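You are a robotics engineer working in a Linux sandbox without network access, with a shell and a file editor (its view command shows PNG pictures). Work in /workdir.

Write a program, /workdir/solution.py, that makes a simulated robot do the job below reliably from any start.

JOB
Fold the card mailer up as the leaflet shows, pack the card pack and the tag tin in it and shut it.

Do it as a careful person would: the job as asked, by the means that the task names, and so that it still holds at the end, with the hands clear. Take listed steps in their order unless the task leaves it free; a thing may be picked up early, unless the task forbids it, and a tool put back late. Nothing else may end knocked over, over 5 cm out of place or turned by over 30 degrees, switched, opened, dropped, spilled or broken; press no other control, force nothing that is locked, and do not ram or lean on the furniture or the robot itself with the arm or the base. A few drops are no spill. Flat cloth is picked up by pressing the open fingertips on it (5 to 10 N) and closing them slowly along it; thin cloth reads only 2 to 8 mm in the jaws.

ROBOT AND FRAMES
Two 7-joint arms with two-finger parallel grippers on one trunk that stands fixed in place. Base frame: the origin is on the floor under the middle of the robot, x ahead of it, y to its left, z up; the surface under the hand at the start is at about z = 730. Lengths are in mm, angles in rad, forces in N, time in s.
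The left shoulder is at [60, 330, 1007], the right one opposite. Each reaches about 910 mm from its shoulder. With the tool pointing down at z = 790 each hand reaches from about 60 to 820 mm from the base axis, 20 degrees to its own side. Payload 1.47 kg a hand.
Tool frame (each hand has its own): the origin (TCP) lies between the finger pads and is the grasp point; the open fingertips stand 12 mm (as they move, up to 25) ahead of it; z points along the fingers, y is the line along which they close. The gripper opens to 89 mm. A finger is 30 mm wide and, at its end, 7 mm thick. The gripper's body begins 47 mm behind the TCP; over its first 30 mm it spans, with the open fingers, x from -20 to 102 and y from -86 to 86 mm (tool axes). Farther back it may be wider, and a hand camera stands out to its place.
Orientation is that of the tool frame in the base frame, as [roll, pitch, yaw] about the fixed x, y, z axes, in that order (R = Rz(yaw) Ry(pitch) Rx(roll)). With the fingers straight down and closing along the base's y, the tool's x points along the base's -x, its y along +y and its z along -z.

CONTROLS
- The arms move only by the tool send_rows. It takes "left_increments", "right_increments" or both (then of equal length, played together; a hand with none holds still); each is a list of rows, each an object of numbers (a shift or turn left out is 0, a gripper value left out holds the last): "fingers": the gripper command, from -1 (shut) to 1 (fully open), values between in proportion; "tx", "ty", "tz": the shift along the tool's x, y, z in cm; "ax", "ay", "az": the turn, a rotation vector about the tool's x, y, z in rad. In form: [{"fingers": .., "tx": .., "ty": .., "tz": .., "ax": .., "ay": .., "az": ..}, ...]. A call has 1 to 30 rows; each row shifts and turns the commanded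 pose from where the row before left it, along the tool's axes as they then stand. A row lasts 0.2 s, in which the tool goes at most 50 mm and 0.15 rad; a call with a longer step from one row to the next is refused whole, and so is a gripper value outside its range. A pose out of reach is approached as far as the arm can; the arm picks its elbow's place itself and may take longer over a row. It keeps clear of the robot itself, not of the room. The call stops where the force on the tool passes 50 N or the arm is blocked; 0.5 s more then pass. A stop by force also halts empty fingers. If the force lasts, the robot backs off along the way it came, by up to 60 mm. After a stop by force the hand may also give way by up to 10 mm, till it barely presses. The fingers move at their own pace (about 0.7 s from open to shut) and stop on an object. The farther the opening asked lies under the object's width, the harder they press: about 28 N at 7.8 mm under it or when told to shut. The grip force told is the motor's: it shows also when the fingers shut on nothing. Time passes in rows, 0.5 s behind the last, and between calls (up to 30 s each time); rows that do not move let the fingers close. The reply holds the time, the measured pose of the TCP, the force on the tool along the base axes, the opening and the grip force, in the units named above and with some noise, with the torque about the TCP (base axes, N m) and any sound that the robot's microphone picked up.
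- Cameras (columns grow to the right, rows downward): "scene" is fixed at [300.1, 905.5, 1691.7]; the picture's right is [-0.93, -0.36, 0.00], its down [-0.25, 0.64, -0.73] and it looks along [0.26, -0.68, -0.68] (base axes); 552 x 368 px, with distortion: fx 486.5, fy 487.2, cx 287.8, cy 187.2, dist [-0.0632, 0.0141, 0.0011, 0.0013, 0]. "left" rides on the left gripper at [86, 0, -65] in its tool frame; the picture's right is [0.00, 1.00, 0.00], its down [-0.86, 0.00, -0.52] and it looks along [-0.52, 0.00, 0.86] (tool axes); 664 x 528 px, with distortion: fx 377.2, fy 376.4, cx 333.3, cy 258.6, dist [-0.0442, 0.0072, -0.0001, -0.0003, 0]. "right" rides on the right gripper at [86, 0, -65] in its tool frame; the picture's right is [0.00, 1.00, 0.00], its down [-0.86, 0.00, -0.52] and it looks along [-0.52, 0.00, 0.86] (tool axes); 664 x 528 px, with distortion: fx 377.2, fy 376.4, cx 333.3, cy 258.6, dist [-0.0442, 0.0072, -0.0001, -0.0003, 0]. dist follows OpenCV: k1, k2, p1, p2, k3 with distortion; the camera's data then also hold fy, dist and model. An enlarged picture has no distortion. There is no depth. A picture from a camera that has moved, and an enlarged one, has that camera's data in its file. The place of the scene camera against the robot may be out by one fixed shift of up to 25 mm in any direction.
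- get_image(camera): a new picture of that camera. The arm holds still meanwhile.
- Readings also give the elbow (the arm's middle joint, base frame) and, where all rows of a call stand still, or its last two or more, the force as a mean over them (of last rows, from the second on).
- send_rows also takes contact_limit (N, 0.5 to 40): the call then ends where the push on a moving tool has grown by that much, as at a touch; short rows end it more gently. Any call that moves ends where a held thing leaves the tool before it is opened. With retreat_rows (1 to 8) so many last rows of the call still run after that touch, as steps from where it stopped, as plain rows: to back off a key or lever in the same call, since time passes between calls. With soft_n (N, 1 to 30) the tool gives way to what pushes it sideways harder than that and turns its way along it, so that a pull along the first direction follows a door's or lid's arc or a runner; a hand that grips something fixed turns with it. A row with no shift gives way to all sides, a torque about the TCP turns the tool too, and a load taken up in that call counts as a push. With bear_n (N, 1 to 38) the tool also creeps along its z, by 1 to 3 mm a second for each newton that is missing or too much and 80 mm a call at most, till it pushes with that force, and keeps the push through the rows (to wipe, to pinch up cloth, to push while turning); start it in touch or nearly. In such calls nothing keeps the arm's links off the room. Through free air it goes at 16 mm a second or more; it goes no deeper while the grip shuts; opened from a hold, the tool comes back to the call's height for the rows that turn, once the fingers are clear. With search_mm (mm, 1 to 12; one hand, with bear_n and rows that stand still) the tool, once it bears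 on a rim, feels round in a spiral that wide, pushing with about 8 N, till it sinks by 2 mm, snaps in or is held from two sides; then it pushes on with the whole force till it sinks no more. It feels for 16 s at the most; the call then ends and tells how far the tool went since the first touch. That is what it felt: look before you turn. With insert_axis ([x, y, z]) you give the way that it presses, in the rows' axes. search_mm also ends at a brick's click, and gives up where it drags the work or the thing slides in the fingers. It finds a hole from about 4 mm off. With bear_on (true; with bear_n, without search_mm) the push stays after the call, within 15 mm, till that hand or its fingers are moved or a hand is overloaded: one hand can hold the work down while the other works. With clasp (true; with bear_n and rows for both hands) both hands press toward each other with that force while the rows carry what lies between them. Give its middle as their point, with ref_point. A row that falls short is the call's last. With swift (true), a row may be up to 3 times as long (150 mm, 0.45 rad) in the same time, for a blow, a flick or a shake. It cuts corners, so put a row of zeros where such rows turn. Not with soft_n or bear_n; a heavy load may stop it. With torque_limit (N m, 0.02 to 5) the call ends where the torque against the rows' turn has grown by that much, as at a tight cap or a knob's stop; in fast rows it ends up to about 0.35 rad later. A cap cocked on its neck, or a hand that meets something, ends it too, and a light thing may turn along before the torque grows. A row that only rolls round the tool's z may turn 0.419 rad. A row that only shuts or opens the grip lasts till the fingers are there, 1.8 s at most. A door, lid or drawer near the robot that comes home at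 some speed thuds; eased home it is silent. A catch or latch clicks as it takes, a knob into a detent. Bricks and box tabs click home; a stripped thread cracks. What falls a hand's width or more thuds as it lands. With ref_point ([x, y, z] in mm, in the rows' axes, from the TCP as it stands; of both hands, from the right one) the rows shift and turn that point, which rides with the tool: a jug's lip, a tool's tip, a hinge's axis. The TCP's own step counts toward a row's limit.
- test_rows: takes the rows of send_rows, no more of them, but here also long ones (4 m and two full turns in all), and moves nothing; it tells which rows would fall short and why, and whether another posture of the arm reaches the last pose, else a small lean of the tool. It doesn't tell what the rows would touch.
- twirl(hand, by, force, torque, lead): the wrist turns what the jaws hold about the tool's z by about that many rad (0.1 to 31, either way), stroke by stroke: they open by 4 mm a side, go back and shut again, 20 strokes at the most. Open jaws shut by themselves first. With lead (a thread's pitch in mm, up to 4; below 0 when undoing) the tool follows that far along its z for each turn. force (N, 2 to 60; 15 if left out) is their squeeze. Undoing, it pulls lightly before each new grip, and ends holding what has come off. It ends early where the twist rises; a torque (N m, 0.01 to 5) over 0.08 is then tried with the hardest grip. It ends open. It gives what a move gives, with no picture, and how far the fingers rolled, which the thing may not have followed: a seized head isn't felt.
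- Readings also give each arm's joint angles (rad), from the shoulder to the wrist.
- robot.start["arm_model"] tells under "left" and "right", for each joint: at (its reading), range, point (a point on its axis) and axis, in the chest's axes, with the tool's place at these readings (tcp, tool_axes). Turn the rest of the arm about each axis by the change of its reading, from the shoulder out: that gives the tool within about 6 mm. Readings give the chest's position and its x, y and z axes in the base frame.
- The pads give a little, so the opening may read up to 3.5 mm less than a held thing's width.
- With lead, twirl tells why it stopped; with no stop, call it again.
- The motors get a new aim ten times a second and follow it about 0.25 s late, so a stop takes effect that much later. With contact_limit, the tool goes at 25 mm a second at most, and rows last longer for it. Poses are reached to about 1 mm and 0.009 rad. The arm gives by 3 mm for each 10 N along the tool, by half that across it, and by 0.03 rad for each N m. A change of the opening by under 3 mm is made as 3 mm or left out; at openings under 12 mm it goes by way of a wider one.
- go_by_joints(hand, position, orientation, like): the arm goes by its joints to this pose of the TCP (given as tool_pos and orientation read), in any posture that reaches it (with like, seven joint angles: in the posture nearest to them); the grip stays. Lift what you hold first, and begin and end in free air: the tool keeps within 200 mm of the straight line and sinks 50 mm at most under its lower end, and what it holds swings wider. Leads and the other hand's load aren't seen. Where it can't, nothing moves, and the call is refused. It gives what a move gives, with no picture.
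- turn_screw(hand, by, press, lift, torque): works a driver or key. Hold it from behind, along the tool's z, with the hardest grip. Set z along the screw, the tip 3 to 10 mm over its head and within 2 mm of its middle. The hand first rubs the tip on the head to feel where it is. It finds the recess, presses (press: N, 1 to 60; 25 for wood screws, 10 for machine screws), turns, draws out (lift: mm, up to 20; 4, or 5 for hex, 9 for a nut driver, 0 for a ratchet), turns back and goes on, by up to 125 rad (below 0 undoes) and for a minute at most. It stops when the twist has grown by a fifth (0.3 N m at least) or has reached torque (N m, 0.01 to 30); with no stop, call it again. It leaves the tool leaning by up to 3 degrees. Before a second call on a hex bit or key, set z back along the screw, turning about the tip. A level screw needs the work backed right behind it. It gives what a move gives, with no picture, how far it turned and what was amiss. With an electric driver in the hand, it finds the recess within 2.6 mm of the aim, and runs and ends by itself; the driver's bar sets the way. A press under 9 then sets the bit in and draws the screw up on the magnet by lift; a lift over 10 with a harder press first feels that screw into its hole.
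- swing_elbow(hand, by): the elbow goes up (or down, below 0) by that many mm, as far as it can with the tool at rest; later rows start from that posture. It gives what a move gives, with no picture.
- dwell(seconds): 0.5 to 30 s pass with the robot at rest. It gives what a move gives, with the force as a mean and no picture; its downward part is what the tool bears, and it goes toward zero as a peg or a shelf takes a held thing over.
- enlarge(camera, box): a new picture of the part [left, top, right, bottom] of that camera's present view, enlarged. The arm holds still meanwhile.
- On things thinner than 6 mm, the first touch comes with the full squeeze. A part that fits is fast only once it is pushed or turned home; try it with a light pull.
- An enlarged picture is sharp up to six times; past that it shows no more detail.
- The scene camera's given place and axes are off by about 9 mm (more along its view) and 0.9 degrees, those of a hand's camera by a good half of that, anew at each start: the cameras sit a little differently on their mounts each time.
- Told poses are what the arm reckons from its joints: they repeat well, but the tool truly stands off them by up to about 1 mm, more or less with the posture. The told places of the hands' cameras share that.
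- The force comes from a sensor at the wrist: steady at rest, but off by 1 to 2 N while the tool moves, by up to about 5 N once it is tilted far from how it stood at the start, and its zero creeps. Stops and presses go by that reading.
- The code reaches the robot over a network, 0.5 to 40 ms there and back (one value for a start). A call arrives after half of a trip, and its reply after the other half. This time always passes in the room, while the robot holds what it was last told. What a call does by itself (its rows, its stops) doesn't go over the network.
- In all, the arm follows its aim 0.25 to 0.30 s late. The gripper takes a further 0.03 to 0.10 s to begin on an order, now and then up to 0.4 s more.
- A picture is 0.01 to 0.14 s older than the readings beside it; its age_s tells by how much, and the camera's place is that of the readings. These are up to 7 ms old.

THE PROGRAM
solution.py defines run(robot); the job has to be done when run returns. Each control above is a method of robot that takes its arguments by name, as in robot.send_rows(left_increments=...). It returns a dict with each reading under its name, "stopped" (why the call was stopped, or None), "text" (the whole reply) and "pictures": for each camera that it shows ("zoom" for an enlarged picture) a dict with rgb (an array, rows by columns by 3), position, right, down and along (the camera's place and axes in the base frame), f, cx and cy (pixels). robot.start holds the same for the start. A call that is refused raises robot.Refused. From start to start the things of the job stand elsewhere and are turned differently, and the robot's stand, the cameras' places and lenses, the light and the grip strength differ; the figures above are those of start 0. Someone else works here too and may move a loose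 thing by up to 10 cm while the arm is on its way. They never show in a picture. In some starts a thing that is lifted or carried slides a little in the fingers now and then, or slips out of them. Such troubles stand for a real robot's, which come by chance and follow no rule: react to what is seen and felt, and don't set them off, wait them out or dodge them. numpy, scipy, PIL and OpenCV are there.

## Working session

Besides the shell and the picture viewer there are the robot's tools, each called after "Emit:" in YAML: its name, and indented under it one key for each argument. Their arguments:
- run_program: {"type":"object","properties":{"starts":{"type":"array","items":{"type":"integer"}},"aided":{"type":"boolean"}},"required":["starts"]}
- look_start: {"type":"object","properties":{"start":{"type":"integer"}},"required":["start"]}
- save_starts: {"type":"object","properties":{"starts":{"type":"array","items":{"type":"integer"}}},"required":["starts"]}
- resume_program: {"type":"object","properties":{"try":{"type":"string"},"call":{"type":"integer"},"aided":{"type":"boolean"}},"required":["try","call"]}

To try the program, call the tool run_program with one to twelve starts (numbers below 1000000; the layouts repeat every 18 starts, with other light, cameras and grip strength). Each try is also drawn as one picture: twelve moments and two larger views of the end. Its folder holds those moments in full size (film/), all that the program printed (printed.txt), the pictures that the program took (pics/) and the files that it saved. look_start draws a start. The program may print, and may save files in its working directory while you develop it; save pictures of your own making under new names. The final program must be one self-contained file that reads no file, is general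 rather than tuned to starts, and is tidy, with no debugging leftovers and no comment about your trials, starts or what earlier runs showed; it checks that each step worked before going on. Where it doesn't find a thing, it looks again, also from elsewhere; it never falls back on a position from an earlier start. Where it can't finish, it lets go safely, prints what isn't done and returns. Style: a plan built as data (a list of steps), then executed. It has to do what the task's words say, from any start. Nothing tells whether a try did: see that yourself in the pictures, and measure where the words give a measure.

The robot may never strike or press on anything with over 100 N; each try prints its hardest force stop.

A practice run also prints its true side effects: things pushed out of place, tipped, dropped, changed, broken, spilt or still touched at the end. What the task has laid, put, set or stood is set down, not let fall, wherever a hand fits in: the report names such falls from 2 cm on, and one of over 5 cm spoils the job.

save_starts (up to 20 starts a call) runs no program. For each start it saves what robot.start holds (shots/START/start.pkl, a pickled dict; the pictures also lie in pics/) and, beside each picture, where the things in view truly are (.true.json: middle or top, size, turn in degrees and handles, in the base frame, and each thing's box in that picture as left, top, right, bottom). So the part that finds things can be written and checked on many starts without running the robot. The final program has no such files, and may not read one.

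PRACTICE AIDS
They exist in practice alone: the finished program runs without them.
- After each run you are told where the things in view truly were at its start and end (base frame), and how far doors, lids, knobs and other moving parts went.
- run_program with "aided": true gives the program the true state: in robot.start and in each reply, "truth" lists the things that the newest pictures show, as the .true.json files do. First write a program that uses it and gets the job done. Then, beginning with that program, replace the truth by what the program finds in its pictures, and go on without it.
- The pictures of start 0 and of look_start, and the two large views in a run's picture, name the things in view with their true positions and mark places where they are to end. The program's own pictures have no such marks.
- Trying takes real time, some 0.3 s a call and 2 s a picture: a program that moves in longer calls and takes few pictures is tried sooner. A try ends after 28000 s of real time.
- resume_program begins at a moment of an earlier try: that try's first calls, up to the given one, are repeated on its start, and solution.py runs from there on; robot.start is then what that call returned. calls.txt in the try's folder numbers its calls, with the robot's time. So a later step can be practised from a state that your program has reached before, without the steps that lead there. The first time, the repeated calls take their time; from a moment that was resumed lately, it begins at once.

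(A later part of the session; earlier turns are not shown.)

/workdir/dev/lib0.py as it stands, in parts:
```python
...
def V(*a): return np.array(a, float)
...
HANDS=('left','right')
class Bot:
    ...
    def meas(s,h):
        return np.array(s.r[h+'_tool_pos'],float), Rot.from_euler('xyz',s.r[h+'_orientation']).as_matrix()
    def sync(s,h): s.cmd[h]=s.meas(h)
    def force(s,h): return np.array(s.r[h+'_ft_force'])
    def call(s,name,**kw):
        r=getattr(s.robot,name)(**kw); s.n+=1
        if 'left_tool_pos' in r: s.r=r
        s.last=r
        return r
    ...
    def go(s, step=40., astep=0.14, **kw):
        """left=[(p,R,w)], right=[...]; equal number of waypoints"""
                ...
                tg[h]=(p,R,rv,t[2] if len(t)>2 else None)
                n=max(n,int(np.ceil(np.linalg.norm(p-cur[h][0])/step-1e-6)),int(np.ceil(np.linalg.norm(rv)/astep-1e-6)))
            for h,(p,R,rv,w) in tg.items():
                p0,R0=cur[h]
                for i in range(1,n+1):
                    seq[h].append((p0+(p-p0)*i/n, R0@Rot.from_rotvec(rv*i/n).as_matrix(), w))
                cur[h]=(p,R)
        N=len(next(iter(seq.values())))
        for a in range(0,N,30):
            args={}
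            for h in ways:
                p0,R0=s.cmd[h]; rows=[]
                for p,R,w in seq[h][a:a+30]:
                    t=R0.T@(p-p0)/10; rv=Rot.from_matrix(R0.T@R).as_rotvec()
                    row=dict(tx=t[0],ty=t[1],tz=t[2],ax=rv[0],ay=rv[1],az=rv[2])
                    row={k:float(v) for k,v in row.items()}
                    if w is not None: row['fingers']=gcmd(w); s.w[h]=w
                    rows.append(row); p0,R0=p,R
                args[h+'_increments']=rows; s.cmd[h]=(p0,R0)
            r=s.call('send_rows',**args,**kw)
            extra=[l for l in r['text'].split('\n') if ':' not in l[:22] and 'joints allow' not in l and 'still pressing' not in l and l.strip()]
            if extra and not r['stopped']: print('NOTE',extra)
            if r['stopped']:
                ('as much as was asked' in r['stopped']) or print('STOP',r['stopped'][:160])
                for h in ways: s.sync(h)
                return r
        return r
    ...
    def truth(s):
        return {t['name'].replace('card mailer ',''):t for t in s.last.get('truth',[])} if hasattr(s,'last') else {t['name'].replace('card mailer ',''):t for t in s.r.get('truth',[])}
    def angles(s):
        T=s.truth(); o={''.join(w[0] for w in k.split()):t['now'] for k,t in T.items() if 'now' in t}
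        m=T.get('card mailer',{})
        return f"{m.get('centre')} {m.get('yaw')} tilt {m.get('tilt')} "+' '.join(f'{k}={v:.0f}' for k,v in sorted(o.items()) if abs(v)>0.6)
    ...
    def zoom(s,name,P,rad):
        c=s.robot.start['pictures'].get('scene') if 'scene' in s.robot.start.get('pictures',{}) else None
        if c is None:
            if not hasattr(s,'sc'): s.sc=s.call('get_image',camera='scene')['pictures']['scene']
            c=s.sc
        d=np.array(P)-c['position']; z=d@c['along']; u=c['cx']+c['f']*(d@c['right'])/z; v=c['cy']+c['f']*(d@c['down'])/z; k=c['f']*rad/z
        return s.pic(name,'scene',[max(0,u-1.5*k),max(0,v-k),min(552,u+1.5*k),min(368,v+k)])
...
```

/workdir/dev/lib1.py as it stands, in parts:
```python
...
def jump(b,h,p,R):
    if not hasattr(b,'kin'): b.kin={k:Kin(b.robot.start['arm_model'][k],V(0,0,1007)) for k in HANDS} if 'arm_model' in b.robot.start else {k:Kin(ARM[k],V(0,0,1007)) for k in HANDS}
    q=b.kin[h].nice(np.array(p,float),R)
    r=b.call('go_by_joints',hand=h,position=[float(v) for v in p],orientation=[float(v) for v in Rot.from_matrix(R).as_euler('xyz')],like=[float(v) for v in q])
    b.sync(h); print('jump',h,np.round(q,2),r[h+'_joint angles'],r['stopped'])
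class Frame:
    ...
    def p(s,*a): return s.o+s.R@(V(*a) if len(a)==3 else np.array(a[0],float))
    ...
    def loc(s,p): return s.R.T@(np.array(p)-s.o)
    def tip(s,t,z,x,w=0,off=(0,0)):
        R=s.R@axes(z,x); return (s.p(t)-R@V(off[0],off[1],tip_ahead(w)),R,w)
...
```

```bash
cd /workdir && python3 - <<'EOF'
t=open('dev/lib0.py').read()
t=t.replace("""            if extra and not r['stopped']: print('NOTE',extra)
""","""            if extra and not r['stopped']: print('NOTE',extra)
            for h in ways:
                if h+' hand out of reach' in r['text']: s.sync(h)
""")
open('dev/lib0.py','w').write(t)
EOF
cat > dev/e6.py <<'EOF'
def run(robot):
    b=Bot(robot); F=Frame((410.5,55),-94.3)
    def st(tag,h='right'):
        print(tag,np.round(F.R.T@b.force(h),1),np.round(F.R.T@np.array(b.r[h+'_torque']),2)[0],np.round(F.loc(b.meas(h)[0])[1:]),b.r[h+'_opening'],b.angles()[14:])
    def G(a,r,w,dz=0):
        a=np.radians(a); u=V(0,-np.cos(a),np.sin(a))
        return F.tip(V(70,-61.5,1.4+dz)+r*u,-u,(1,0,0),w)
    z=V(0,np.cos(np.radians(55)),-np.sin(np.radians(55)))
    T=lambda y,h:F.tip((70,y,h),z,(1,0,0),50,(0,25))
    b.go(right=[T(-135,30),T(-135,-14),T(-117,-14)],step=15); st('under')
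    for y,h in((-117,-9),(-117,-4),(-116,4),(-113,12),(-107,20)):
        b.go(right=[T(y,h)]*3,step=3); st(f'lift{h}')
    b.zoom('z1',F.p(40,-100,30),70)
    b.go(right=[T(-125,0),T(-135,-10)],step=5); st('released')
    b.call('dwell',seconds=2); st('dwell')
EOF
cat dev/lib0.py dev/arm.py dev/lib1.py dev/e6.py > solution.py
```

```text
(no output)
```

Emit:
resume_program:
  try: "009_start3"
  call: 5
  aided: true

```text
start 3: the program ran to its end; ended at 26 s after 10 calls; force stops 0; side effects: mailer lid is still touched; picture: runs/010_start3/film.png
truly, at the start (base frame, mm): card mailer middle [460.0, 53.0, 731.0], turned -94.0 degrees; card pack middle [536.0, 424.0, 739.0], turned -73.0 degrees; card mailer inside top [464.0, 53.0, 733.0], turned -94.0 degrees; tag tin middle [560.0, -211.0, 739.0], turned -87.0 degrees; card mailer left front ear middle [378.0, 187.0, 731.0], turned to -0.0 degrees (shut 90.0, open 0.0); card mailer left wall top middle [473.0, 222.0, 731.0], turned to 0.0 degrees (shut 90.0, open 0.0); card mailer left outer wall middle [470.0, 187.0, 731.0], turned to 0.0 degrees (shut 90.0, open 0.0); card mailer left inner wall middle [475.0, 256.0, 731.0], turned to 0.0 degrees (shut 90.0, open 0.0); card mailer right wall top middle [447.0, -117.0, 731.0], turned to 0.0 degrees (shut 90.0, open 0.0); card mailer right outer wall middle [449.0, -82.0, 731.0], turned to 0.0 degrees (shut 90.0, open 0.0); card mailer right back ear middle [541.0, -81.0, 731.0], turned to 0.0 degrees (shut 90.0, open 0.0); card mailer right inner wall middle [444.0, -151.0, 731.0], turned to 0.0 degrees (shut 90.0, open 0.0); card mailer right front ear middle [359.0, -67.0, 731.0], turned to -0.0 degrees (shut 90.0,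 open 0.0); card mailer left back ear middle [561.0, 173.0, 731.0], turned to 0.0 degrees (shut 90.0, open 0.0); card mailer front wall middle [367.0, 60.0, 731.0], turned to 0.0 degrees (shut 90.0, open 0.0); card mailer right lid wing middle [636.0, -76.0, 731.0], turned to 0.0 degrees (shut 90.0, open 0.0)
truly, at the end (base frame, mm): card mailer middle [410.0, 55.0, 732.0], turned -94.0 degrees; card pack middle [536.0, 424.0, 739.0], turned -73.0 degrees; card mailer inside top [414.0, 55.0, 733.0], turned -94.0 degrees; tag tin middle [560.0, -211.0, 739.0], turned -87.0 degrees; card mailer back wall middle [503.0, 48.0, 732.0], turned to -0.1 degrees (shut 90.0, open 0.0); card mailer lid middle [594.0, 42.0, 731.0], turned to 0.1 degrees (shut 90.0, open 0.0); card mailer right front ear middle [309.0, -66.0, 732.0], turned to 0.0 degrees (shut 90.0, open 0.0); card mailer front wall middle [318.0, 62.0, 732.0], turned to 1.2 degrees (shut 90.0, open 0.0); card mailer left lid wing middle [603.0, 157.0, 732.0], turned to 0.4 degrees (shut 90.0, open 0.0); card mailer right lid wing middle [587.0, -73.0, 732.0], turned to 0.3 degrees (shut 90.0, open 0.0); card mailer left back ear middle [511.0, 175.0, 732.0], turned to 0.4 degrees (shut 90.0, open 0.0); card mailer right back ear middle [492.0, -79.0, 732.0], turned to 0.3 degrees (shut 90.0, open 0.0); card mailer right outer wall middle [400.0, -80.0, 732.0], turned to 0.0 degrees (shut 90.0, open 0.0); card mailer tuck flap middle [682.0, 36.0, 732.0], turned to 0.2 degrees (shut 90.0, open 0.0); card mailer right wall top middle [398.0, -114.0, 732.0], turned to 0.0 degrees (shut 90.0, open 0.0); card mailer left outer wall middle [420.0, 190.0, 732.0], turned to 0.0 degrees (shut 90.0, open 0.0)
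truly, parts that move: card mailer left front ear turns from 90 (shut) to 0 (open) degrees: -0 at the start, -0 to -0 on the way, -0 at the end; card mailer left wall top turns from 90 (shut) to 0 (open) degrees: 0 at the start, 0 to 0 on the way, 0 at the end; card mailer left outer wall turns from 90 (shut) to 0 (open) degrees: 0 at the start, 0 to 0 on the way, 0 at the end; card mailer left inner wall turns from 90 (shut) to 0 (open) degrees: 0 at the start, 0 to 0 on the way, 0 at the end; card mailer right wall top turns from 90 (shut) to 0 (open) degrees: 0 at the start, 0 to 0 on the way, 0 at the end; card mailer right outer wall turns from 90 (shut) to 0 (open) degrees: 0 at the start, 0 to 0 on the way, 0 at the end; card mailer right back ear turns from 90 (shut) to 0 (open) degrees: 0 at the start, 0 to 0.3 on the way, 0.3 at the end; card mailer right inner wall turns from 90 (shut) to 0 (open) degrees: 0 at the start, 0 to 0 on the way, 0 at the end
under [-0.2 -0.4  0.3] 0.01 [-109.   19.] 50.1 731.0] -94.0 tilt 0 
lift-9 [ 0.2 -0.9  0.1] 0.0 [-109.   24.] 50.1 732.0] -94.0 tilt 0 
lift-4 [-0.3 -0.5  0.2] -0.02 [-109.   28.] 50.1 734.0] -94.0 tilt 1 bw=1 l=1
lift4 [-0.4 -2.5  0.1] -0.06 [-108.   36.] 50.4 737.0] -94.0 tilt 4 bw=2 l=2
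lift12 [-0.  -1.2  0.3] -0.03 [-105.   44.] 50.1 742.0] -94.0 tilt 7 bw=3 l=4
lift20 [-0.7 -1.1  0.1] -0.01 [-99.  52.] 50.1 748.0] -94.0 tilt 10 bw=4 fw=1 l=6
released [ 0.  -0.3  0.4] -0.02 [-128.   22.] 50.1 732.0] -94.0 tilt 0 fw=1
dwell [-0.2 -0.2  0.6] -0.04 [-127.   23.] 50.1 732.0] -94.0 tilt 0 fw=1
```

```bash
cd /workdir; cp $(ls -d runs/* | tail -1)/z1.png /tmp/a.png; cat $(ls -d runs/* | tail -1)/calls.txt | tr '\n' ';'
```

```text
1 4.0 s go_by_joints;2 6.0 s send_rows;3 6.9 s send_rows;4 9.1 s send_rows;5 11.1 s go_by_joints;6 13.9 s send_rows;7 15.3 s send_rows;8 16.6 s send_rows;9 18.2 s send_rows;10 19.8 s send_rows;11 21.5 s send_rows;12 21.5 s get_image;13 21.5 s enlarge;14 23.9 s send_rows;15 26.4 s dwell;
```

```bash
cd /workdir && cat > dev/e6.py <<'EOF'
def run(robot):
    b=Bot(robot); F=Frame((410.5,55),-94.3)
    def st(tag,h='right'):
        print(tag,np.round(F.R.T@b.force(h),1)[1:],np.round(F.R.T@np.array(b.r[h+'_torque']),2)[0],np.round(F.loc(b.meas(h)[0])[1:]),b.r[h+'_opening'],b.angles()[14:])
    def G(a,r,w,dz=0):
        a=np.radians(a); u=V(0,-np.cos(a),np.sin(a))
        return F.tip(V(70,-61.5,1.4+dz)+r*u,-u,(1,0,0),w)
    zl=(0.3,-0.3,-1)
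    b.go(left=[(b.cmd['left'][0]+V(0,0,40),None),F.tip((-10,-30,30),zl,(0,1,0),0),F.tip((-10,-30,12),zl,(0,1,0),0)])
    b.go(left=F.tip((-10,-30,0),zl,(0,1,0),0),step=4); st('l','left')
    z=V(0,np.cos(np.radians(55)),-np.sin(np.radians(55)))
    T=lambda y,h:F.tip((70,y,h),z,(1,0,0),50,(0,25))
    b.go(right=[T(-135,30),T(-135,-14),T(-117,-14)],step=15); st('under')
    for y,h in((-117,-6),(-116,0),(-115,6),(-112,14),(-104,22),(-95,28)):
        b.go(right=[T(y,h)]*3,step=3); st(f'lift{h}')
    b.zoom('z1',F.p(40,-100,30),70)
    a=b.truth()['front wall']['now']
    if a<25: return
    b.go(right=[G(a,38,20)]*3); b.go(right=[G(a,38,0)]*3); st('grip')
    b.go(left=[(b.cmd['left'][0]+V(0,0,40),None),F.tip((-150,100,200),zl,(0,1,0),0)])
    def arc(a0,a1,w=0): return [G(x,38,w) for x in np.linspace(a0,a1,int(abs(a1-a0)/5)+2)]
    for top in (60,90,120,145):
        b.go(right=arc(a,top)+[G(top,38,0)]*2); st(f'bend{top}')
        b.go(right=[G(top,38,70)]*5); st('  open')
        b.call('dwell',seconds=2); st('  dwell')
        a=b.truth()['front wall']['now']
        b.go(right=arc(top,max(a,45),70)); st('  back')
        a=max(45,b.truth()['front wall']['now'])
        b.go(right=[G(a,38,0)]*5)
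EOF
cat dev/lib0.py dev/arm.py dev/lib1.py dev/e6.py > solution.py
```

```text
(no output)
```

Emit:
resume_program:
  try: "009_start3"
  call: 5
  aided: true

```text
start 3: the program ran to its end; ended at 79 s after 34 calls; force stops 0; side effects: none; picture: runs/011_start3/film.png
truly, at the start (base frame, mm): card mailer middle [460.0, 53.0, 731.0], turned -94.0 degrees; card pack middle [536.0, 424.0, 739.0], turned -73.0 degrees; card mailer inside top [464.0, 53.0, 733.0], turned -94.0 degrees; tag tin middle [560.0, -211.0, 739.0], turned -87.0 degrees; card mailer left front ear middle [378.0, 187.0, 731.0], turned to -0.0 degrees (shut 90.0, open 0.0); card mailer left wall top middle [473.0, 222.0, 731.0], turned to 0.0 degrees (shut 90.0, open 0.0); card mailer left outer wall middle [470.0, 187.0, 731.0], turned to 0.0 degrees (shut 90.0, open 0.0); card mailer left inner wall middle [475.0, 256.0, 731.0], turned to 0.0 degrees (shut 90.0, open 0.0); card mailer right wall top middle [447.0, -117.0, 731.0], turned to 0.0 degrees (shut 90.0, open 0.0); card mailer right outer wall middle [449.0, -82.0, 731.0], turned to 0.0 degrees (shut 90.0, open 0.0); card mailer right back ear middle [541.0, -81.0, 731.0], turned to 0.0 degrees (shut 90.0, open 0.0); card mailer right inner wall middle [444.0, -151.0, 731.0], turned to 0.0 degrees (shut 90.0, open 0.0); card mailer right front ear middle [359.0, -67.0, 731.0], turned to -0.0 degrees (shut 90.0, open 0.0); card mailer left back ear middle [561.0, 173.0, 731.0], turned to 0.0 degrees (shut 90.0, open 0.0); card mailer front wall middle [367.0, 60.0, 731.0], turned to 0.0 degrees (shut 90.0, open 0.0); card mailer right lid wing middle [636.0, -76.0, 731.0], turned to 0.0 degrees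 (shut 90.0, open 0.0)
truly, at the end (base frame, mm): card mailer middle [459.0, 46.0, 732.0], turned -94.0 degrees; card pack middle [536.0, 424.0, 739.0], turned -73.0 degrees; card mailer inside top [463.0, 46.0, 733.0], turned -94.0 degrees; tag tin middle [560.0, -211.0, 739.0], turned -87.0 degrees; card mailer right front ear middle [360.0, -74.0, 743.0], turned to 0.0 degrees (shut 90.0, open 0.0); card mailer front wall middle [369.0, 53.0, 743.0], turned to 22.3 degrees (shut 90.0, open 0.0); card mailer right outer wall middle [449.0, -88.0, 732.0], turned to -0.0 degrees (shut 90.0, open 0.0); card mailer right wall top middle [446.0, -123.0, 732.0], turned to 0.0 degrees (shut 90.0, open 0.0); card mailer left front ear middle [379.0, 180.0, 743.0], turned to 0.0 degrees (shut 90.0, open 0.0); card mailer right inner wall middle [443.0, -157.0, 732.0], turned to 0.0 degrees (shut 90.0, open 0.0); card mailer left back ear middle [560.0, 167.0, 732.0], turned to 0.4 degrees (shut 90.0, open 0.0); card mailer left wall top middle [471.0, 216.0, 732.0], turned to 0.0 degrees (shut 90.0, open 0.0); card mailer left outer wall middle [469.0, 181.0, 732.0], turned to 0.0 degrees (shut 90.0, open 0.0); card mailer left inner wall middle [474.0, 250.0, 732.0], turned to 0.0 degrees (shut 90.0, open 0.0); card mailer right back ear middle [541.0, -87.0, 732.0], turned to 0.6 degrees (shut 90.0, open 0.0); card mailer left lid wing middle [652.0, 148.0, 732.0], turned to 0.4 degrees (shut 90.0, open 0.0)
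truly, parts that move: card mailer left front ear turns from 90 (shut) to 0 (open) degrees: -0 at the start, -0 to 0.1 on the way, 0 at the end; card mailer left wall top turns from 90 (shut) to 0 (open) degrees: 0 at the start, 0 to 0 on the way, 0 at the end; card mailer left outer wall turns from 90 (shut) to 0 (open) degrees: 0 at the start, 0 to 0.1 on the way, 0 at the end; card mailer left inner wall turns from 90 (shut) to 0 (open) degrees: 0 at the start, 0 to 0 on the way, 0 at the end; card mailer right wall top turns from 90 (shut) to 0 (open) degrees: 0 at the start, 0 to 0 on the way, 0 at the end; card mailer right outer wall turns from 90 (shut) to 0 (open) degrees: 0 at the start, 0 to 0.7 on the way, -0 at the end; card mailer right back ear turns from 90 (shut) to 0 (open) degrees: 0 at the start, 0 to 0.6 on the way, 0.6 at the end; card mailer right inner wall turns from 90 (shut) to 0 (open) degrees: 0 at the start, 0 to 0 on the way, 0 at the end
2.   25.] 50.7 731.0] -94.0 tilt 0 fw=10
lift0 [-3.3 -3.4] 0.01 [-110.   30.] 50.7 732.0] -94.0 tilt 0 fw=15
lift6 [-3.2 -3.4] 0.07 [-109.   36.] 50.7 732.0] -94.0 tilt 0 fw=20
lift14 [-2.6 -3.3] 0.06 [-105.   45.] 50.4 732.0] -94.0 tilt 0 fw=29
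lift22 [-5.5 -1. ] -0.02 [-98.  54.] 50.7 731.0] -94.0 tilt 0 fw=39
lift28 [-4.9 -0.2] -0.04 [-89.  60.] 50.7 731.0] -94.0 tilt 0 fw=50
grip [-5.8  0.7] -0.18 [-105.   46.] 3.3 732.0] -93.0 tilt 0 fw=50
bend60 [-1.   1.8] 0.22 [-92.  56.] 2.7 735.0] -94.0 tilt 2 bw=2 fw=57 row=1
  open [-0.1  0.3] -0.01 [-89.  50.] 69.9 732.0] -94.0 tilt 0 fw=27
  dwell [-0.3  0.4] 0.01 [-89.  50.] 69.9 732.0] -94.0 tilt 0 fw=27
  back [-0.5  0.6] -0.01 [-101.   41.] 69.9 732.0] -94.0 tilt 0 fw=27
bend90 [-1.2  2.4] 0.14 [-62.  64.] 8.1 731.0] -94.0 tilt 0 fw=44
  open [0. 0.] -0.0 [-62.  57.] 69.9 732.0] -94.0 tilt 0 fw=26
  dwell [-0.1  0. ] -0.0 [-62.  57.] 69.9 732.0] -94.0 tilt 0 fw=26
  back [-0.5  0.7] -0.03 [-101.   41.] 69.9 732.0] -94.0 tilt 0 fw=26
NOTE ['right hand out of reach, approached as far as the arm can: row 16 (row 16: joint 2, 7 at its end (1 is at the shoulder); short by 5.0 mm and 0.052 rad)']
bend120 [ 0.3 -0.2] -0.06 [-39.  59.] 0.0 732.0] -94.0 tilt 0 fw=26
NOTE ['right hand out of reach, approached as far as the arm can: row 1 (row 1: joint 2, 7 at its end (1 is at the shoulder); short by 10.0 mm and 0.105 rad)']
  open [ 0.3 -0.2] -0.05 [-39.  59.] 69.9 732.0] -94.0 tilt 0 fw=26
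  dwell [ 0.2 -0.2] -0.05 [-39.  58.] 69.9 732.0] -94.0 tilt 0 fw=26
NOTE ['right hand out of reach, approached as far as the arm can: row 1 (row 1: joint 2, 7 at its end (1 is at the shoulder); short by 10.0 mm and 0.105 rad)']
  back [0.4 0. ] -0.07 [-39.  58.] 69.9 732.0] -94.0 tilt 0 fw=26
NOTE ['right hand out of reach, approached as far as the arm can: row 16 (row 16: joint 2, 7 at its end (1 is at the shoulder); short by 6.0 mm and 0.07 rad)']
bend145 [0.1 0.1] -0.01 [-39.  59.] 0.0 732.0] -94.0 tilt 0 fw=22
NOTE ['right hand out of reach, approached as far as the arm can: row 1 (row 1: joint 2, 7 at its end (1 is at the shoulder); short by 7.0 mm and 0.087 rad)']
  open [ 0.4 -0.2] -0.07 [-39.  59.] 69.9 732.0] -94.0 tilt 0 fw=22
  dwell [ 0.2 -0.1] -0.04 [-39.  59.] 69.9 732.0] -94.0 tilt 0 fw=22
NOTE ['right hand out of reach, approached as far as the arm can: row 1 (row 1: joint 2, 7 at its end (1 is at the shoulder); short by 8.0 mm and 0.105 rad)']
  back [ 0.4 -0.2] -0.08 [-39.  58.] 69.9 732.0] -94.0 tilt 0 fw=22
```

```bash
cd /workdir; head -c -2400 $(ls -d runs/* | tail -1)/printed.txt
```

```text
STOP stopped in row 3 (left hand): the held thing left the tool; the commanded pose is now the measured one
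l [ 4.7 11.1] 0.15 [-18.  29.] 0.0 731.0] -94.0 tilt 0 
under [-5.1 -0.4] -0.04 [-112.   18.] 50.7 731.0] -94.0 tilt 0 fw=3
lift-6 [-3.3 -2.2] 0.0 [-112.   25.] 50.7 731.0] -94.0 tilt 0 fw=10
lift0 [-3.3 -3.4] 0.01 [-110.   30.] 50.7 732.0] -94.0 tilt
```

```bash
cd /workdir && python3 - <<'EOF'
t=open('dev/lib0.py').read()
t=t.replace("""        for a in range(0,N,30):
            args={}""","""        a=-30
        while a+30<N:
            a+=30
            args={}""")
t=t.replace("""            if r['stopped']:
""","""            if r['stopped'] and 'held thing left' in r['stopped']:
                k=int(r['stopped'].split('row ')[1].split()[0]); print('(left tool)')
                for h in HANDS: s.sync(h)
                import copy
                kw2={h:[(p,R,w) for p,R,w in seq[h][a+k-1:]] for h in ways}
                return s.go(step=step,astep=astep,**kw2,**kw)
            if r['stopped']:
""")
open('dev/lib0.py','w').write(t)
EOF
tail -3 runs/011_start3/calls.txt
cat > dev/e7.py <<'EOF'
def run(robot):
    b=Bot(robot); F=Frame((459,46),-94.2)
    def st(tag,h='right'):
        print(tag,np.round(F.R.T@b.force(h),1)[1:],np.round(F.R.T@np.array(b.r[h+'_torque']),2)[0],np.round(F.loc(b.meas(h)[0])[1:]),b.r[h+'_opening'],b.angles())
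    def G(a,r,w,dz=0):
        a=np.radians(a); u=V(0,-np.cos(a),np.sin(a))
        return F.tip(V(50,-61.5,1.4+dz)+r*u,-u,(-1,0,0),w)
    b.go(right=(b.cmd['right'][0]+V(0,0,150),None),left=(V(400,400,1000),None))
    P=G(70,200,50); jump(b,'right',P[0],P[1])
    z=V(0,np.cos(np.radians(45)),-np.sin(np.radians(45)))
    T=lambda y,h,w:F.tip((50,y,h),z,(-1,0,0),w)
    b.go(right=[T(-125,70,50),T(-118,28,50),T(-95,24,50)],step=15); st('under')
    b.go(right=[T(-92,24,20)]*3+[G(45,35,0)]*4,step=3); st('grip')
    a=45
    def arc(a0,a1,w=0): return [G(x,35,w) for x in np.linspace(a0,a1,int(abs(a1-a0)/5)+2)]
    for top in (90,120,145):
        b.go(right=arc(a,top)+[G(top,35,0)]*2); st(f'bend{top}')
        b.go(right=[G(top,35,80)]*5); st('  open')
        b.go(right=arc(top,top-30,80)); st('  back')
        b.call('dwell',seconds=2); st('  dwell')
        a=max(45,b.truth()['front wall']['now']); m=b.truth()['card mailer']; F.o[:2]=m['centre'][:2]
        b.go(right=arc(top-30,a,80))
        b.go(right=[G(a,35,0)]*5)
    for a2 in (90,60,45):
        b.go(right=arc(a,a2)+[G(a2,35,0)]*2); st(f'unbend{a2}'); a=a2
    b.go(right=[G(a,35,80)]*5); st('  open')
EOF
cat dev/lib0.py dev/arm.py dev/lib1.py dev/e7.py > solution.py
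```

```text
37 75.0 s dwell
38 75.7 s send_rows
39 78.9 s send_rows
```

Emit:
resume_program:
  try: "011_start3"
  call: 39
  aided: true

```text
start 3: the program ran to its end; ended at 141 s after 26 calls; force stops 0; side effects: none; picture: runs/012_start3/film.png
truly, at the start (base frame, mm): card mailer middle [460.0, 53.0, 731.0], turned -94.0 degrees; card pack middle [536.0, 424.0, 739.0], turned -73.0 degrees; card mailer inside top [464.0, 53.0, 733.0], turned -94.0 degrees; tag tin middle [560.0, -211.0, 739.0], turned -87.0 degrees; card mailer left front ear middle [378.0, 187.0, 731.0], turned to -0.0 degrees (shut 90.0, open 0.0); card mailer left wall top middle [473.0, 222.0, 731.0], turned to 0.0 degrees (shut 90.0, open 0.0); card mailer left outer wall middle [470.0, 187.0, 731.0], turned to 0.0 degrees (shut 90.0, open 0.0); card mailer left inner wall middle [475.0, 256.0, 731.0], turned to 0.0 degrees (shut 90.0, open 0.0); card mailer right wall top middle [447.0, -117.0, 731.0], turned to 0.0 degrees (shut 90.0, open 0.0); card mailer right outer wall middle [449.0, -82.0, 731.0], turned to 0.0 degrees (shut 90.0, open 0.0); card mailer right back ear middle [541.0, -81.0, 731.0], turned to 0.0 degrees (shut 90.0, open 0.0); card mailer right inner wall middle [444.0, -151.0, 731.0], turned to 0.0 degrees (shut 90.0, open 0.0); card mailer right front ear middle [359.0, -67.0, 731.0], turned to -0.0 degrees (shut 90.0, open 0.0); card mailer left back ear middle [561.0, 173.0, 731.0], turned to 0.0 degrees (shut 90.0, open 0.0); card mailer front wall middle [367.0, 60.0, 731.0], turned to 0.0 degrees (shut 90.0, open 0.0); card mailer right lid wing middle [636.0, -76.0, 731.0], turned to 0.0 degrees (shut 90.0, open 0.0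)
truly, at the end (base frame, mm): card mailer middle [504.0, 39.0, 732.0], turned -94.0 degrees; card pack middle [536.0, 424.0, 739.0], turned -73.0 degrees; card mailer inside top [508.0, 38.0, 733.0], turned -94.0 degrees; tag tin middle [565.0, -214.0, 739.0], turned -91.0 degrees; card mailer front wall middle [425.0, 44.0, 757.0], turned to 55.2 degrees (shut 90.0, open 0.0); card mailer right front ear middle [417.0, -83.0, 756.0], turned to -0.7 degrees (shut 90.0, open 0.0); card mailer right outer wall middle [495.0, -96.0, 732.0], turned to 0.3 degrees (shut 90.0, open 0.0); card mailer right wall top middle [493.0, -131.0, 732.0], turned to -0.0 degrees (shut 90.0, open 0.0); card mailer left front ear middle [434.0, 171.0, 756.0], turned to -0.7 degrees (shut 90.0, open 0.0); card mailer right inner wall middle [490.0, -165.0, 732.0], turned to -0.0 degrees (shut 90.0, open 0.0); card mailer back wall middle [597.0, 32.0, 732.0], turned to -0.0 degrees (shut 90.0, open 0.0); card mailer right back ear middle [587.0, -95.0, 732.0], turned to 0.6 degrees (shut 90.0, open 0.0); card mailer left outer wall middle [513.0, 173.0, 732.0], turned to 0.2 degrees (shut 90.0, open 0.0); card mailer left wall top middle [516.0, 208.0, 732.0], turned to -0.0 degrees (shut 90.0, open 0.0); card mailer left back ear middle [604.0, 159.0, 732.0], turned to 0.5 degrees (shut 90.0, open 0.0); card mailer left inner wall middle [518.0, 242.0, 732.0], turned to -0.0 degrees (shut 90.0, open 0.0)
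truly, parts that move: card mailer left front ear turns from 90 (shut) to 0 (open) degrees: -0 at the start, -7.6 to 0.1 on the way, -0.7 at the end; card mailer left wall top turns from 90 (shut) to 0 (open) degrees: 0 at the start, 0 to 0 on the way, -0 at the end; card mailer left outer wall turns from 90 (shut) to 0 (open) degrees: 0 at the start, -0.2 to 0.3 on the way, 0.2 at the end; card mailer left inner wall turns from 90 (shut) to 0 (open) degrees: 0 at the start, 0 to 0 on the way, -0 at the end; card mailer right wall top turns from 90 (shut) to 0 (open) degrees: 0 at the start, 0 to 0 on the way, -0 at the end; card mailer right outer wall turns from 90 (shut) to 0 (open) degrees: 0 at the start, 0 to 0.7 on the way, 0.3 at the end; card mailer right back ear turns from 90 (shut) to 0 (open) degrees: 0 at the start, 0 to 0.6 on the way, 0.6 at the end; card mailer right inner wall turns from 90 (shut) to 0 (open) degrees: 0 at the start, 0 to 0 on the way, -0 at the end
jump right [ 1.   -0.22  0.04  2.41 -0.42  0.83 -0.19] [0.955, -0.223, 0.089, 2.417, -0.405, 0.829, -0.194] None
under [-0.7  1.1] -0.04 [-111.   40.] 50.1 [459.0, 46.0, 732.0] -94.0 tilt 0 fw=22
grip [-3.4  7.4] 0.3 [-105.   47.] 4.8 [472.0, 48.0, 731.0] -94.0 tilt 0 fw=37
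bend90 [-3.7 19.1] 0.28 [-60.  71.] 7.2 [478.0, 48.0, 731.0] -94.0 tilt 0 fw=71
  open [0.1 0. ] -0.02 [-61.  52.] 80.1 [490.0, 46.0, 732.0] -93.0 tilt 0 fw=34
  back [-0.3  0.7] -0.02 [-87.  46.] 80.1 [490.0, 46.0, 732.0] -93.0 tilt 0 fw=34
  dwell [-0.4  0.6] -0.0 [-87.  46.] 80.4 [490.0, 46.0, 732.0] -93.0 tilt 0 fw=34
bend120 [-0.3  1. ] 0.07 [-31.  54.] 2.7 [491.0, 42.0, 733.0] -94.0 tilt 1 fw=119
  open [-0.4 -0.4] -0.06 [-35.  46.] 79.5 [492.0, 39.0, 733.0] -93.0 tilt 1 bw=1 fw=80
  back [-0.2  0.3] 0.01 [-61.  53.] 79.5 [492.0, 38.0, 732.0] -93.0 tilt 0 fw=60
  dwell [-0.1  0.3] 0.02 [-61.  53.] 79.5 [492.0, 38.0, 732.0] -93.0 tilt 0 fw=60
bend145 [1.3 4.4] 0.4 [-11.  39.] 3.9 [495.0, 38.0, 732.0] -94.0 tilt 0 fw=141 lfe=-8 rfe=-8
  open [-10.7  23.9] 0.55 [-21.  42.] 76.8 [504.0, 41.0, 731.0] -93.0 tilt 0 fw=87 lfe=-1 rfe=-1
  back [0.  0.1] 0.0 [-39.  48.] 79.5 [504.0, 40.0, 732.0] -93.0 tilt 0 fw=72 lfe=-1 rfe=-1
  dwell [0.2 0.1] -0.03 [-39.  48.] 79.5 [504.0, 40.0, 732.0] -93.0 tilt 0 fw=72 lfe=-1 rfe=-1
unbend90 [-0.8  0.4] 0.06 [-61.  62.] 3.3 [504.0, 39.0, 732.0] -94.0 tilt 0 fw=90 lfe=-1 rfe=-1
unbend60 [-0.5  0.2] 0.03 [-90.  54.] 2.7 [505.0, 39.0, 732.0] -94.0 tilt 0 fw=60 lfe=-1 rfe=-1
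unbend45 [-0.7  0.7] -0.04 [-103.   44.] 2.7 [504.0, 39.0, 732.0] -94.0 tilt 0 fw=45 lfe=-1 rfe=-1
  open [0.5 3. ] -0.05 [-96.  38.] 80.1 [504.0, 39.0, 732.0] -94.0 tilt 0 fw=55 lfe=-1 rfe=-1
```

```bash
cd /workdir; cat > dev/e8.py <<'EOF'
def run(robot):
    b=Bot(robot); F=Frame((459,46),-94.2)
    def st(tag,h='right'):
        print(tag,np.round(F.R.T@b.force(h),1)[1:],np.round(F.loc(b.meas(h)[0])[1:]),b.angles())
    zl=(0.45,-0.1,-1)
    b.go(right=(b.cmd['right'][0]+V(0,-50,150),None),left=(V(400,400,1000),None))
    P=F.tip((-60,35,150),zl,(-1,0,0)); jump(b,'left',P[0],P[1])
    b.go(left=[F.tip((-60,35,12),zl,(-1,0,0),0)]*3); b.go(left=F.tip((-60,35,1),zl,(-1,0,0),0),step=4); st('hold','left')
    def K(a,r,lean):
        # the tip's leading edge on the wall's outer face
        c,s=np.cos(np.radians(a)),np.sin(np.radians(a)); u=V(0,-c,s); n=V(0,s,c)
        z=V(-0.25,np.sin(np.radians(lean)),-np.cos(np.radians(lean)))
        return F.tip(V(60,-61.5,1.4)+r*u-1.4*n,z,(1,0,0),0,(0,-7))
    lean=lambda a:float(np.interp(a,[20,60,100,150],[50,45,20,3]))
    P=K(60,200,30); jump(b,'right',P[0],P[1])
    def arc(a0,a1,r=50): return [K(x,r,lean(x)) for x in np.linspace(a0,a1,int(abs(a1-a0)/5)+2)]
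    b.go(right=[K(30,110,45),K(14,72,50),K(14,58,50)],step=20); st('under')
    b.go(right=[K(30,57,49),K(45,54,47)]+arc(60,90)); st('90')
    b.go(right=arc(90,35)); st('  rel')
    b.go(right=arc(35,90)); st('90')
    for i in range(3): b.call('dwell',seconds=6); st('  held')
    b.go(right=arc(90,35)); st('  rel')
    b.go(right=arc(35,140)); st('140')
    for a in (160,170,176,181):
        b.go(right=arc(a-10,a)); st(f'{a}')
    b.zoom('z1',F.p(40,-30,30),90)
    b.go(right=arc(180,60)); st('  rel')
    b.call('dwell',seconds=5); st('  dwell')
    b.go(right=arc(60,180)); st('180')
    b.go(right=arc(180,60)); st('  rel')
EOF
cat dev/lib0.py dev/arm.py dev/lib1.py dev/e8.py > solution.py
```

```text
(no output)
```

Emit:
resume_program:
  try: "011_start3"
  call: 39
  aided: true

```text
start 3: the program ran to its end; ended at 139 s after 24 calls; force stops 0; side effects: mailer is still touched; picture: runs/013_start3/film.png
truly, at the start (base frame, mm): card mailer middle [460.0, 53.0, 731.0], turned -94.0 degrees; card pack middle [536.0, 424.0, 739.0], turned -73.0 degrees; card mailer inside top [464.0, 53.0, 733.0], turned -94.0 degrees; tag tin middle [560.0, -211.0, 739.0], turned -87.0 degrees; card mailer left front ear middle [378.0, 187.0, 731.0], turned to -0.0 degrees (shut 90.0, open 0.0); card mailer left wall top middle [473.0, 222.0, 731.0], turned to 0.0 degrees (shut 90.0, open 0.0); card mailer left outer wall middle [470.0, 187.0, 731.0], turned to 0.0 degrees (shut 90.0, open 0.0); card mailer left inner wall middle [475.0, 256.0, 731.0], turned to 0.0 degrees (shut 90.0, open 0.0); card mailer right wall top middle [447.0, -117.0, 731.0], turned to 0.0 degrees (shut 90.0, open 0.0); card mailer right outer wall middle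 [449.0, -82.0, 731.0], turned to 0.0 degrees (shut 90.0, open 0.0); card mailer right back ear middle [541.0, -81.0, 731.0], turned to 0.0 degrees (shut 90.0, open 0.0); card mailer right inner wall middle [444.0, -151.0, 731.0], turned to 0.0 degrees (shut 90.0, open 0.0); card mailer right front ear middle [359.0, -67.0, 731.0], turned to -0.0 degrees (shut 90.0, open 0.0); card mailer left back ear middle [561.0, 173.0, 731.0], turned to 0.0 degrees (shut 90.0, open 0.0); card mailer front wall middle [367.0, 60.0, 731.0], turned to 0.0 degrees (shut 90.0, open 0.0); card mailer right lid wing middle [636.0, -76.0, 731.0], turned to 0.0 degrees (shut 90.0, open 0.0)
truly, at the end (base frame, mm): card mailer middle [472.0, 41.0, 731.0], turned -87.0 degrees; card pack middle [536.0, 424.0, 739.0], turned -73.0 degrees; card mailer inside top [476.0, 41.0, 733.0], turned -87.0 degrees; tag tin middle [560.0, -211.0, 739.0], turned -87.0 degrees; card mailer front wall middle [384.0, 37.0, 746.0], turned to 28.4 degrees (shut 90.0, open 0.0); card mailer left outer wall middle [467.0, 176.0, 732.0], turned to 0.0 degrees (shut 90.0, open 0.0); card mailer left back ear middle [558.0, 172.0, 732.0], turned to 0.4 degrees (shut 90.0, open 0.0); card mailer back wall middle [566.0, 45.0, 731.0], turned to 0.0 degrees (shut 90.0, open 0.0); card mailer right front ear middle [390.0, -90.0, 746.0], turned to 0.0 degrees (shut 90.0, open 0.0); card mailer left wall top middle [465.0, 211.0, 732.0], turned to 0.0 degrees (shut 90.0, open 0.0); card mailer left front ear middle [379.0, 164.0, 746.0], turned to 0.0 degrees (shut 90.0, open 0.0); card mailer left inner wall middle [464.0, 245.0, 732.0], turned to 0.0 degrees (shut 90.0, open 0.0); card mailer right outer wall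 middle [478.0, -94.0, 732.0], turned to 0.0 degrees (shut 90.0, open 0.0); card mailer left lid wing middle [653.0, 165.0, 732.0], turned to 0.3 degrees (shut 90.0, open 0.0); card mailer lid middle [657.0, 49.0, 732.0], turned to -0.0 degrees (shut 90.0, open 0.0); card mailer right wall top middle [480.0, -129.0, 732.0], turned to 0.0 degrees (shut 90.0, open 0.0)
truly, parts that move: card mailer left front ear turns from 90 (shut) to 0 (open) degrees: -0 at the start, -0 to -0 on the way, 0 at the end; card mailer left wall top turns from 90 (shut) to 0 (open) degrees: 0 at the start, 0 to 0 on the way, 0 at the end; card mailer left outer wall turns from 90 (shut) to 0 (open) degrees: 0 at the start, 0 to 0.1 on the way, 0 at the end; card mailer left inner wall turns from 90 (shut) to 0 (open) degrees: 0 at the start, 0 to 0 on the way, 0 at the end; card mailer right wall top turns from 90 (shut) to 0 (open) degrees: 0 at the start, 0 to 0 on the way, 0 at the end; card mailer right outer wall turns from 90 (shut) to 0 (open) degrees: 0 at the start, 0 to 0 on the way, 0 at the end; card mailer right back ear turns from 90 (shut) to 0 (open) degrees: 0 at the start, 0 to 0.6 on the way, 0.6 at the end; card mailer right inner wall turns from 90 (shut) to 0 (open) degrees: 0 at the start, 0 to 0 on the way, 0 at the end
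w=56
NOTE ["right hand out of reach, approached as far as the arm can: row 11 (row 11: the arm would meet the robot's body; short by 4.0 mm and 0.052 rad)"]
90 [-3.3 -0.1] [-98.  62.] [472.0, 41.0, 732.0] -88.0 tilt 0 fw=53
  held [-3.1 -0.3] [-98.  62.] [472.0, 41.0, 732.0] -88.0 tilt 0 fw=53
  held [-2.7 -0.4] [-98.  62.] [472.0, 41.0, 732.0] -88.0 tilt 0 fw=53
  held [-2.7 -0.5] [-98.  62.] [472.0, 41.0, 732.0] -88.0 tilt 0 fw=53
NOTE ["right hand out of reach, approached as far as the arm can: row 1 (row 1: the arm would meet the robot's body; short by 10.0 mm and 0.087 rad)"]
  rel [-2.6 -0.5] [-98.  62.] [472.0, 41.0, 732.0] -88.0 tilt 0 fw=53
NOTE ["right hand out of reach, approached as far as the arm can: row 10 (row 10: the arm would meet the robot's body; short by 5.0 mm and 0.052 rad)"]
140 [-0.8  0.6] [-101.   62.] [473.0, 41.0, 731.0] -88.0 tilt 0 fw=28
NOTE ["right hand out of reach, approached as far as the arm can: row 1 (row 1: the arm would meet the robot's body; short by 15.0 mm and 0.122 rad)"]
160 [-0.6  0.8] [-102.   62.] [473.0, 41.0, 731.0] -88.0 tilt 0 fw=28
NOTE ["right hand out of reach, approached as far as the arm can: row 1 (row 1: the arm would meet the robot's body; short by 16.0 mm and 0.122 rad)"]
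170 [-0.6  0.6] [-102.   62.] [473.0, 41.0, 731.0] -88.0 tilt 0 fw=28
NOTE ["right hand out of reach, approached as far as the arm can: row 1 (row 1: the arm would meet the robot's body; short by 17.0 mm and 0.122 rad)"]
176 [-0.6  0.6] [-102.   62.] [473.0, 41.0, 731.0] -88.0 tilt 0 fw=28
NOTE ["right hand out of reach, approached as far as the arm can: row 1 (row 1: the arm would meet the robot's body; short by 17.0 mm and 0.122 rad)"]
181 [-0.6  0.6] [-102.   62.] [473.0, 41.0, 731.0] -88.0 tilt 0 fw=28
NOTE ["right hand out of reach, approached as far as the arm can: row 1 (row 1: the arm would meet the robot's body; short by 18.0 mm and 0.122 rad)"]
  rel [-0.6  0.5] [-102.   62.] [473.0, 41.0, 731.0] -87.0 tilt 0 fw=28
  dwell [-0.8  0.7] [-102.   62.] [472.0, 41.0, 731.0] -87.0 tilt 0 fw=28
NOTE ["right hand out of reach, approached as far as the arm can: row 5 (row 5: the arm would meet the robot's body; short by 5.0 mm and 0.052 rad)"]
180 [-0.6  0.5] [-95.  64.] [472.0, 41.0, 731.0] -87.0 tilt 0 fw=28
NOTE ["right hand out of reach, approached as far as the arm can: row 1 (row 1: the arm would meet the robot's body; short by 17.0 mm and 0.122 rad)"]
  rel [-0.6  0.6] [-95.  64.] [472.0, 41.0, 731.0] -87.0 tilt 0 fw=28
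```

```bash
cd /workdir && ls runs/013_start3/film; python3 -c "
import cv2,glob,numpy as np
fs=sorted(glob.glob('runs/013_start3/film/*'))
a=cv2.imread(fs[-1]); print(a.shape)
b=cv2.imread('shots/5/pics/000_scene.png'); c=cv2.imread('shots/13/pics/000_scene.png')
R=lambda i:cv2.resize(i,(690,460),interpolation=cv2.INTER_CUBIC)
cv2.imwrite('/tmp/a.png',np.vstack([np.hstack([R(a),R(cv2.imread(fs[3]))]),np.hstack([R(b),R(c)])]))"
```

```text
00_76s.png
01_81s.png
02_87s.png
03_94s.png
04_100s.png
05_110s.png
06_110s.png
07_117s.png
08_123s.png
09_130s.png
10_138s.png
11_139s.png
(400, 640, 3)
```

View /tmp/a.png

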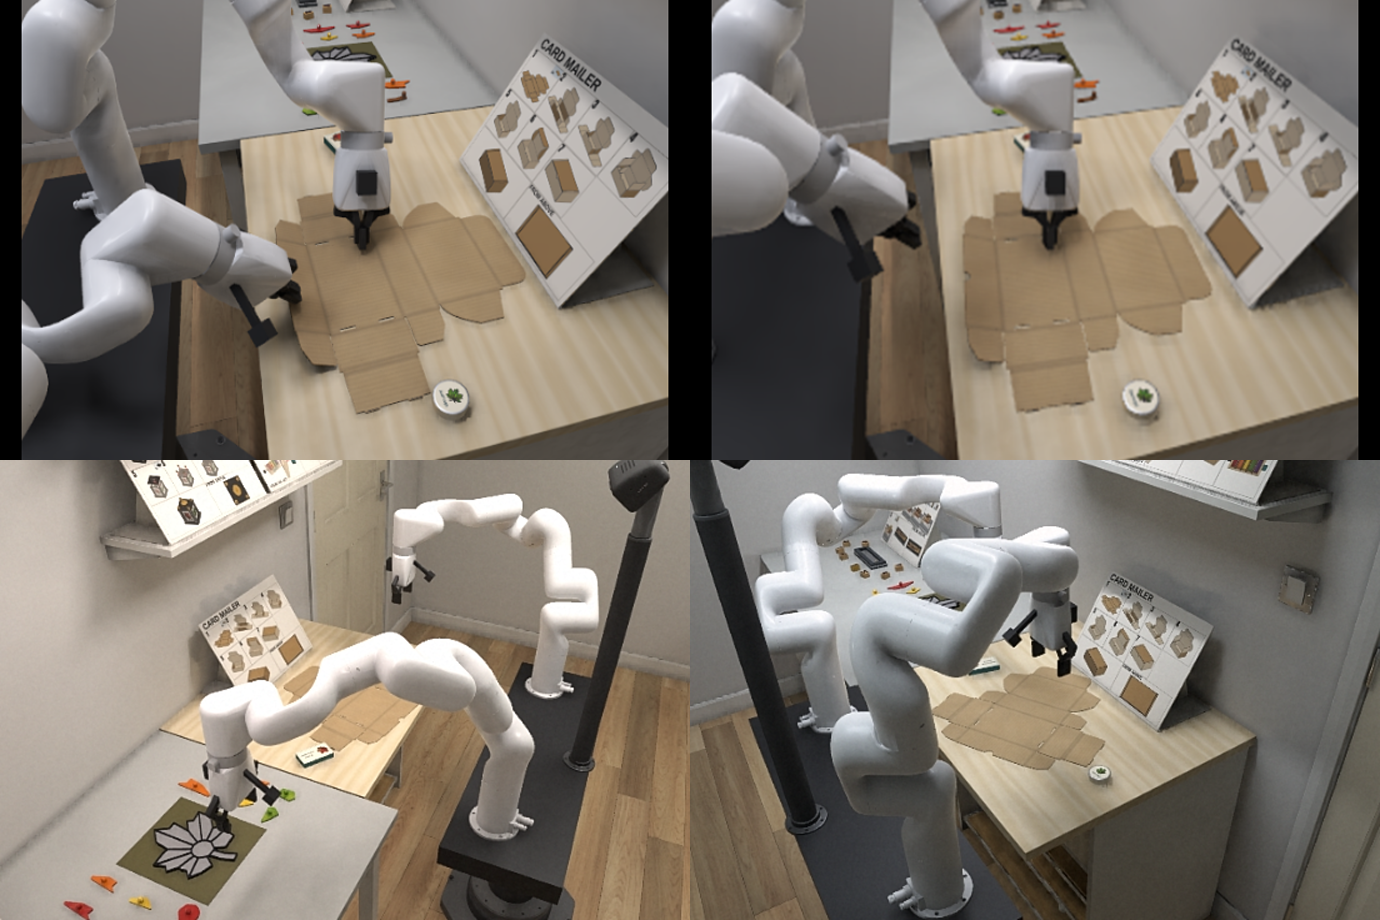

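```bash
cd /workdir; cat > dev/e8.py <<'EOF'
def run(robot):
    b=Bot(robot); F=Frame((459,46),-94.2)
    def st(tag,h='right'):
        print(tag,np.round(F.R.T@b.force(h),1)[1:],np.round(F.loc(b.meas(h)[0])[1:]),b.angles())
    zl=(0.5,0,-1)
    b.go(right=(b.cmd['right'][0]+V(0,-50,150),None),left=(V(400,400,1000),None))
    P=F.tip((-70,55,150),zl,(-1,0,0)); jump(b,'left',P[0],P[1])
    b.go(left=[F.tip((-70,55,14),zl,(-1,0,0),80)]*3); b.go(left=F.tip((-70,55,0),zl,(-1,0,0),80),step=4); st('hold','left')
    def K(a,r,lean):
        c,s=np.cos(np.radians(a)),np.sin(np.radians(a)); u=V(0,-c,s); n=V(0,s,c)
        z=V(-0.1,np.sin(np.radians(lean)),-np.cos(np.radians(lean)))
        return F.tip(V(70,-61.5,1.4)+r*u-1.4*n,z,(-1,0,0),0,(0,7))
    lean=lambda a:float(np.interp(a,[20,60,100,150],[45,40,15,0]))
    P=K(60,200,30); jump(b,'right',P[0],P[1])
    def arc(a0,a1,r=50): return [K(x,r,lean(x)) for x in np.linspace(a0,a1,int(abs(a1-a0)/5)+2)]
    b.go(right=[K(30,110,45),K(14,72,45),K(14,58,45)],step=20); st('under')
    b.go(right=[K(30,57,45),K(45,54,42)]+arc(60,140)); st('140')
    for a in (160,170,176,181):
        b.go(right=arc(a-10,a)); st(f'{a}')
    b.zoom('z1',F.p(40,-30,30),90)
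    b.go(right=arc(180,60)); st('  rel')
    b.call('dwell',seconds=3); st('  dwell')
    b.go(right=arc(60,180)); st('180')
    b.go(right=arc(180,60)); st('  rel')
EOF
cat dev/lib0.py dev/arm.py dev/lib1.py dev/e8.py > solution.py
```

```text
(no output)
```

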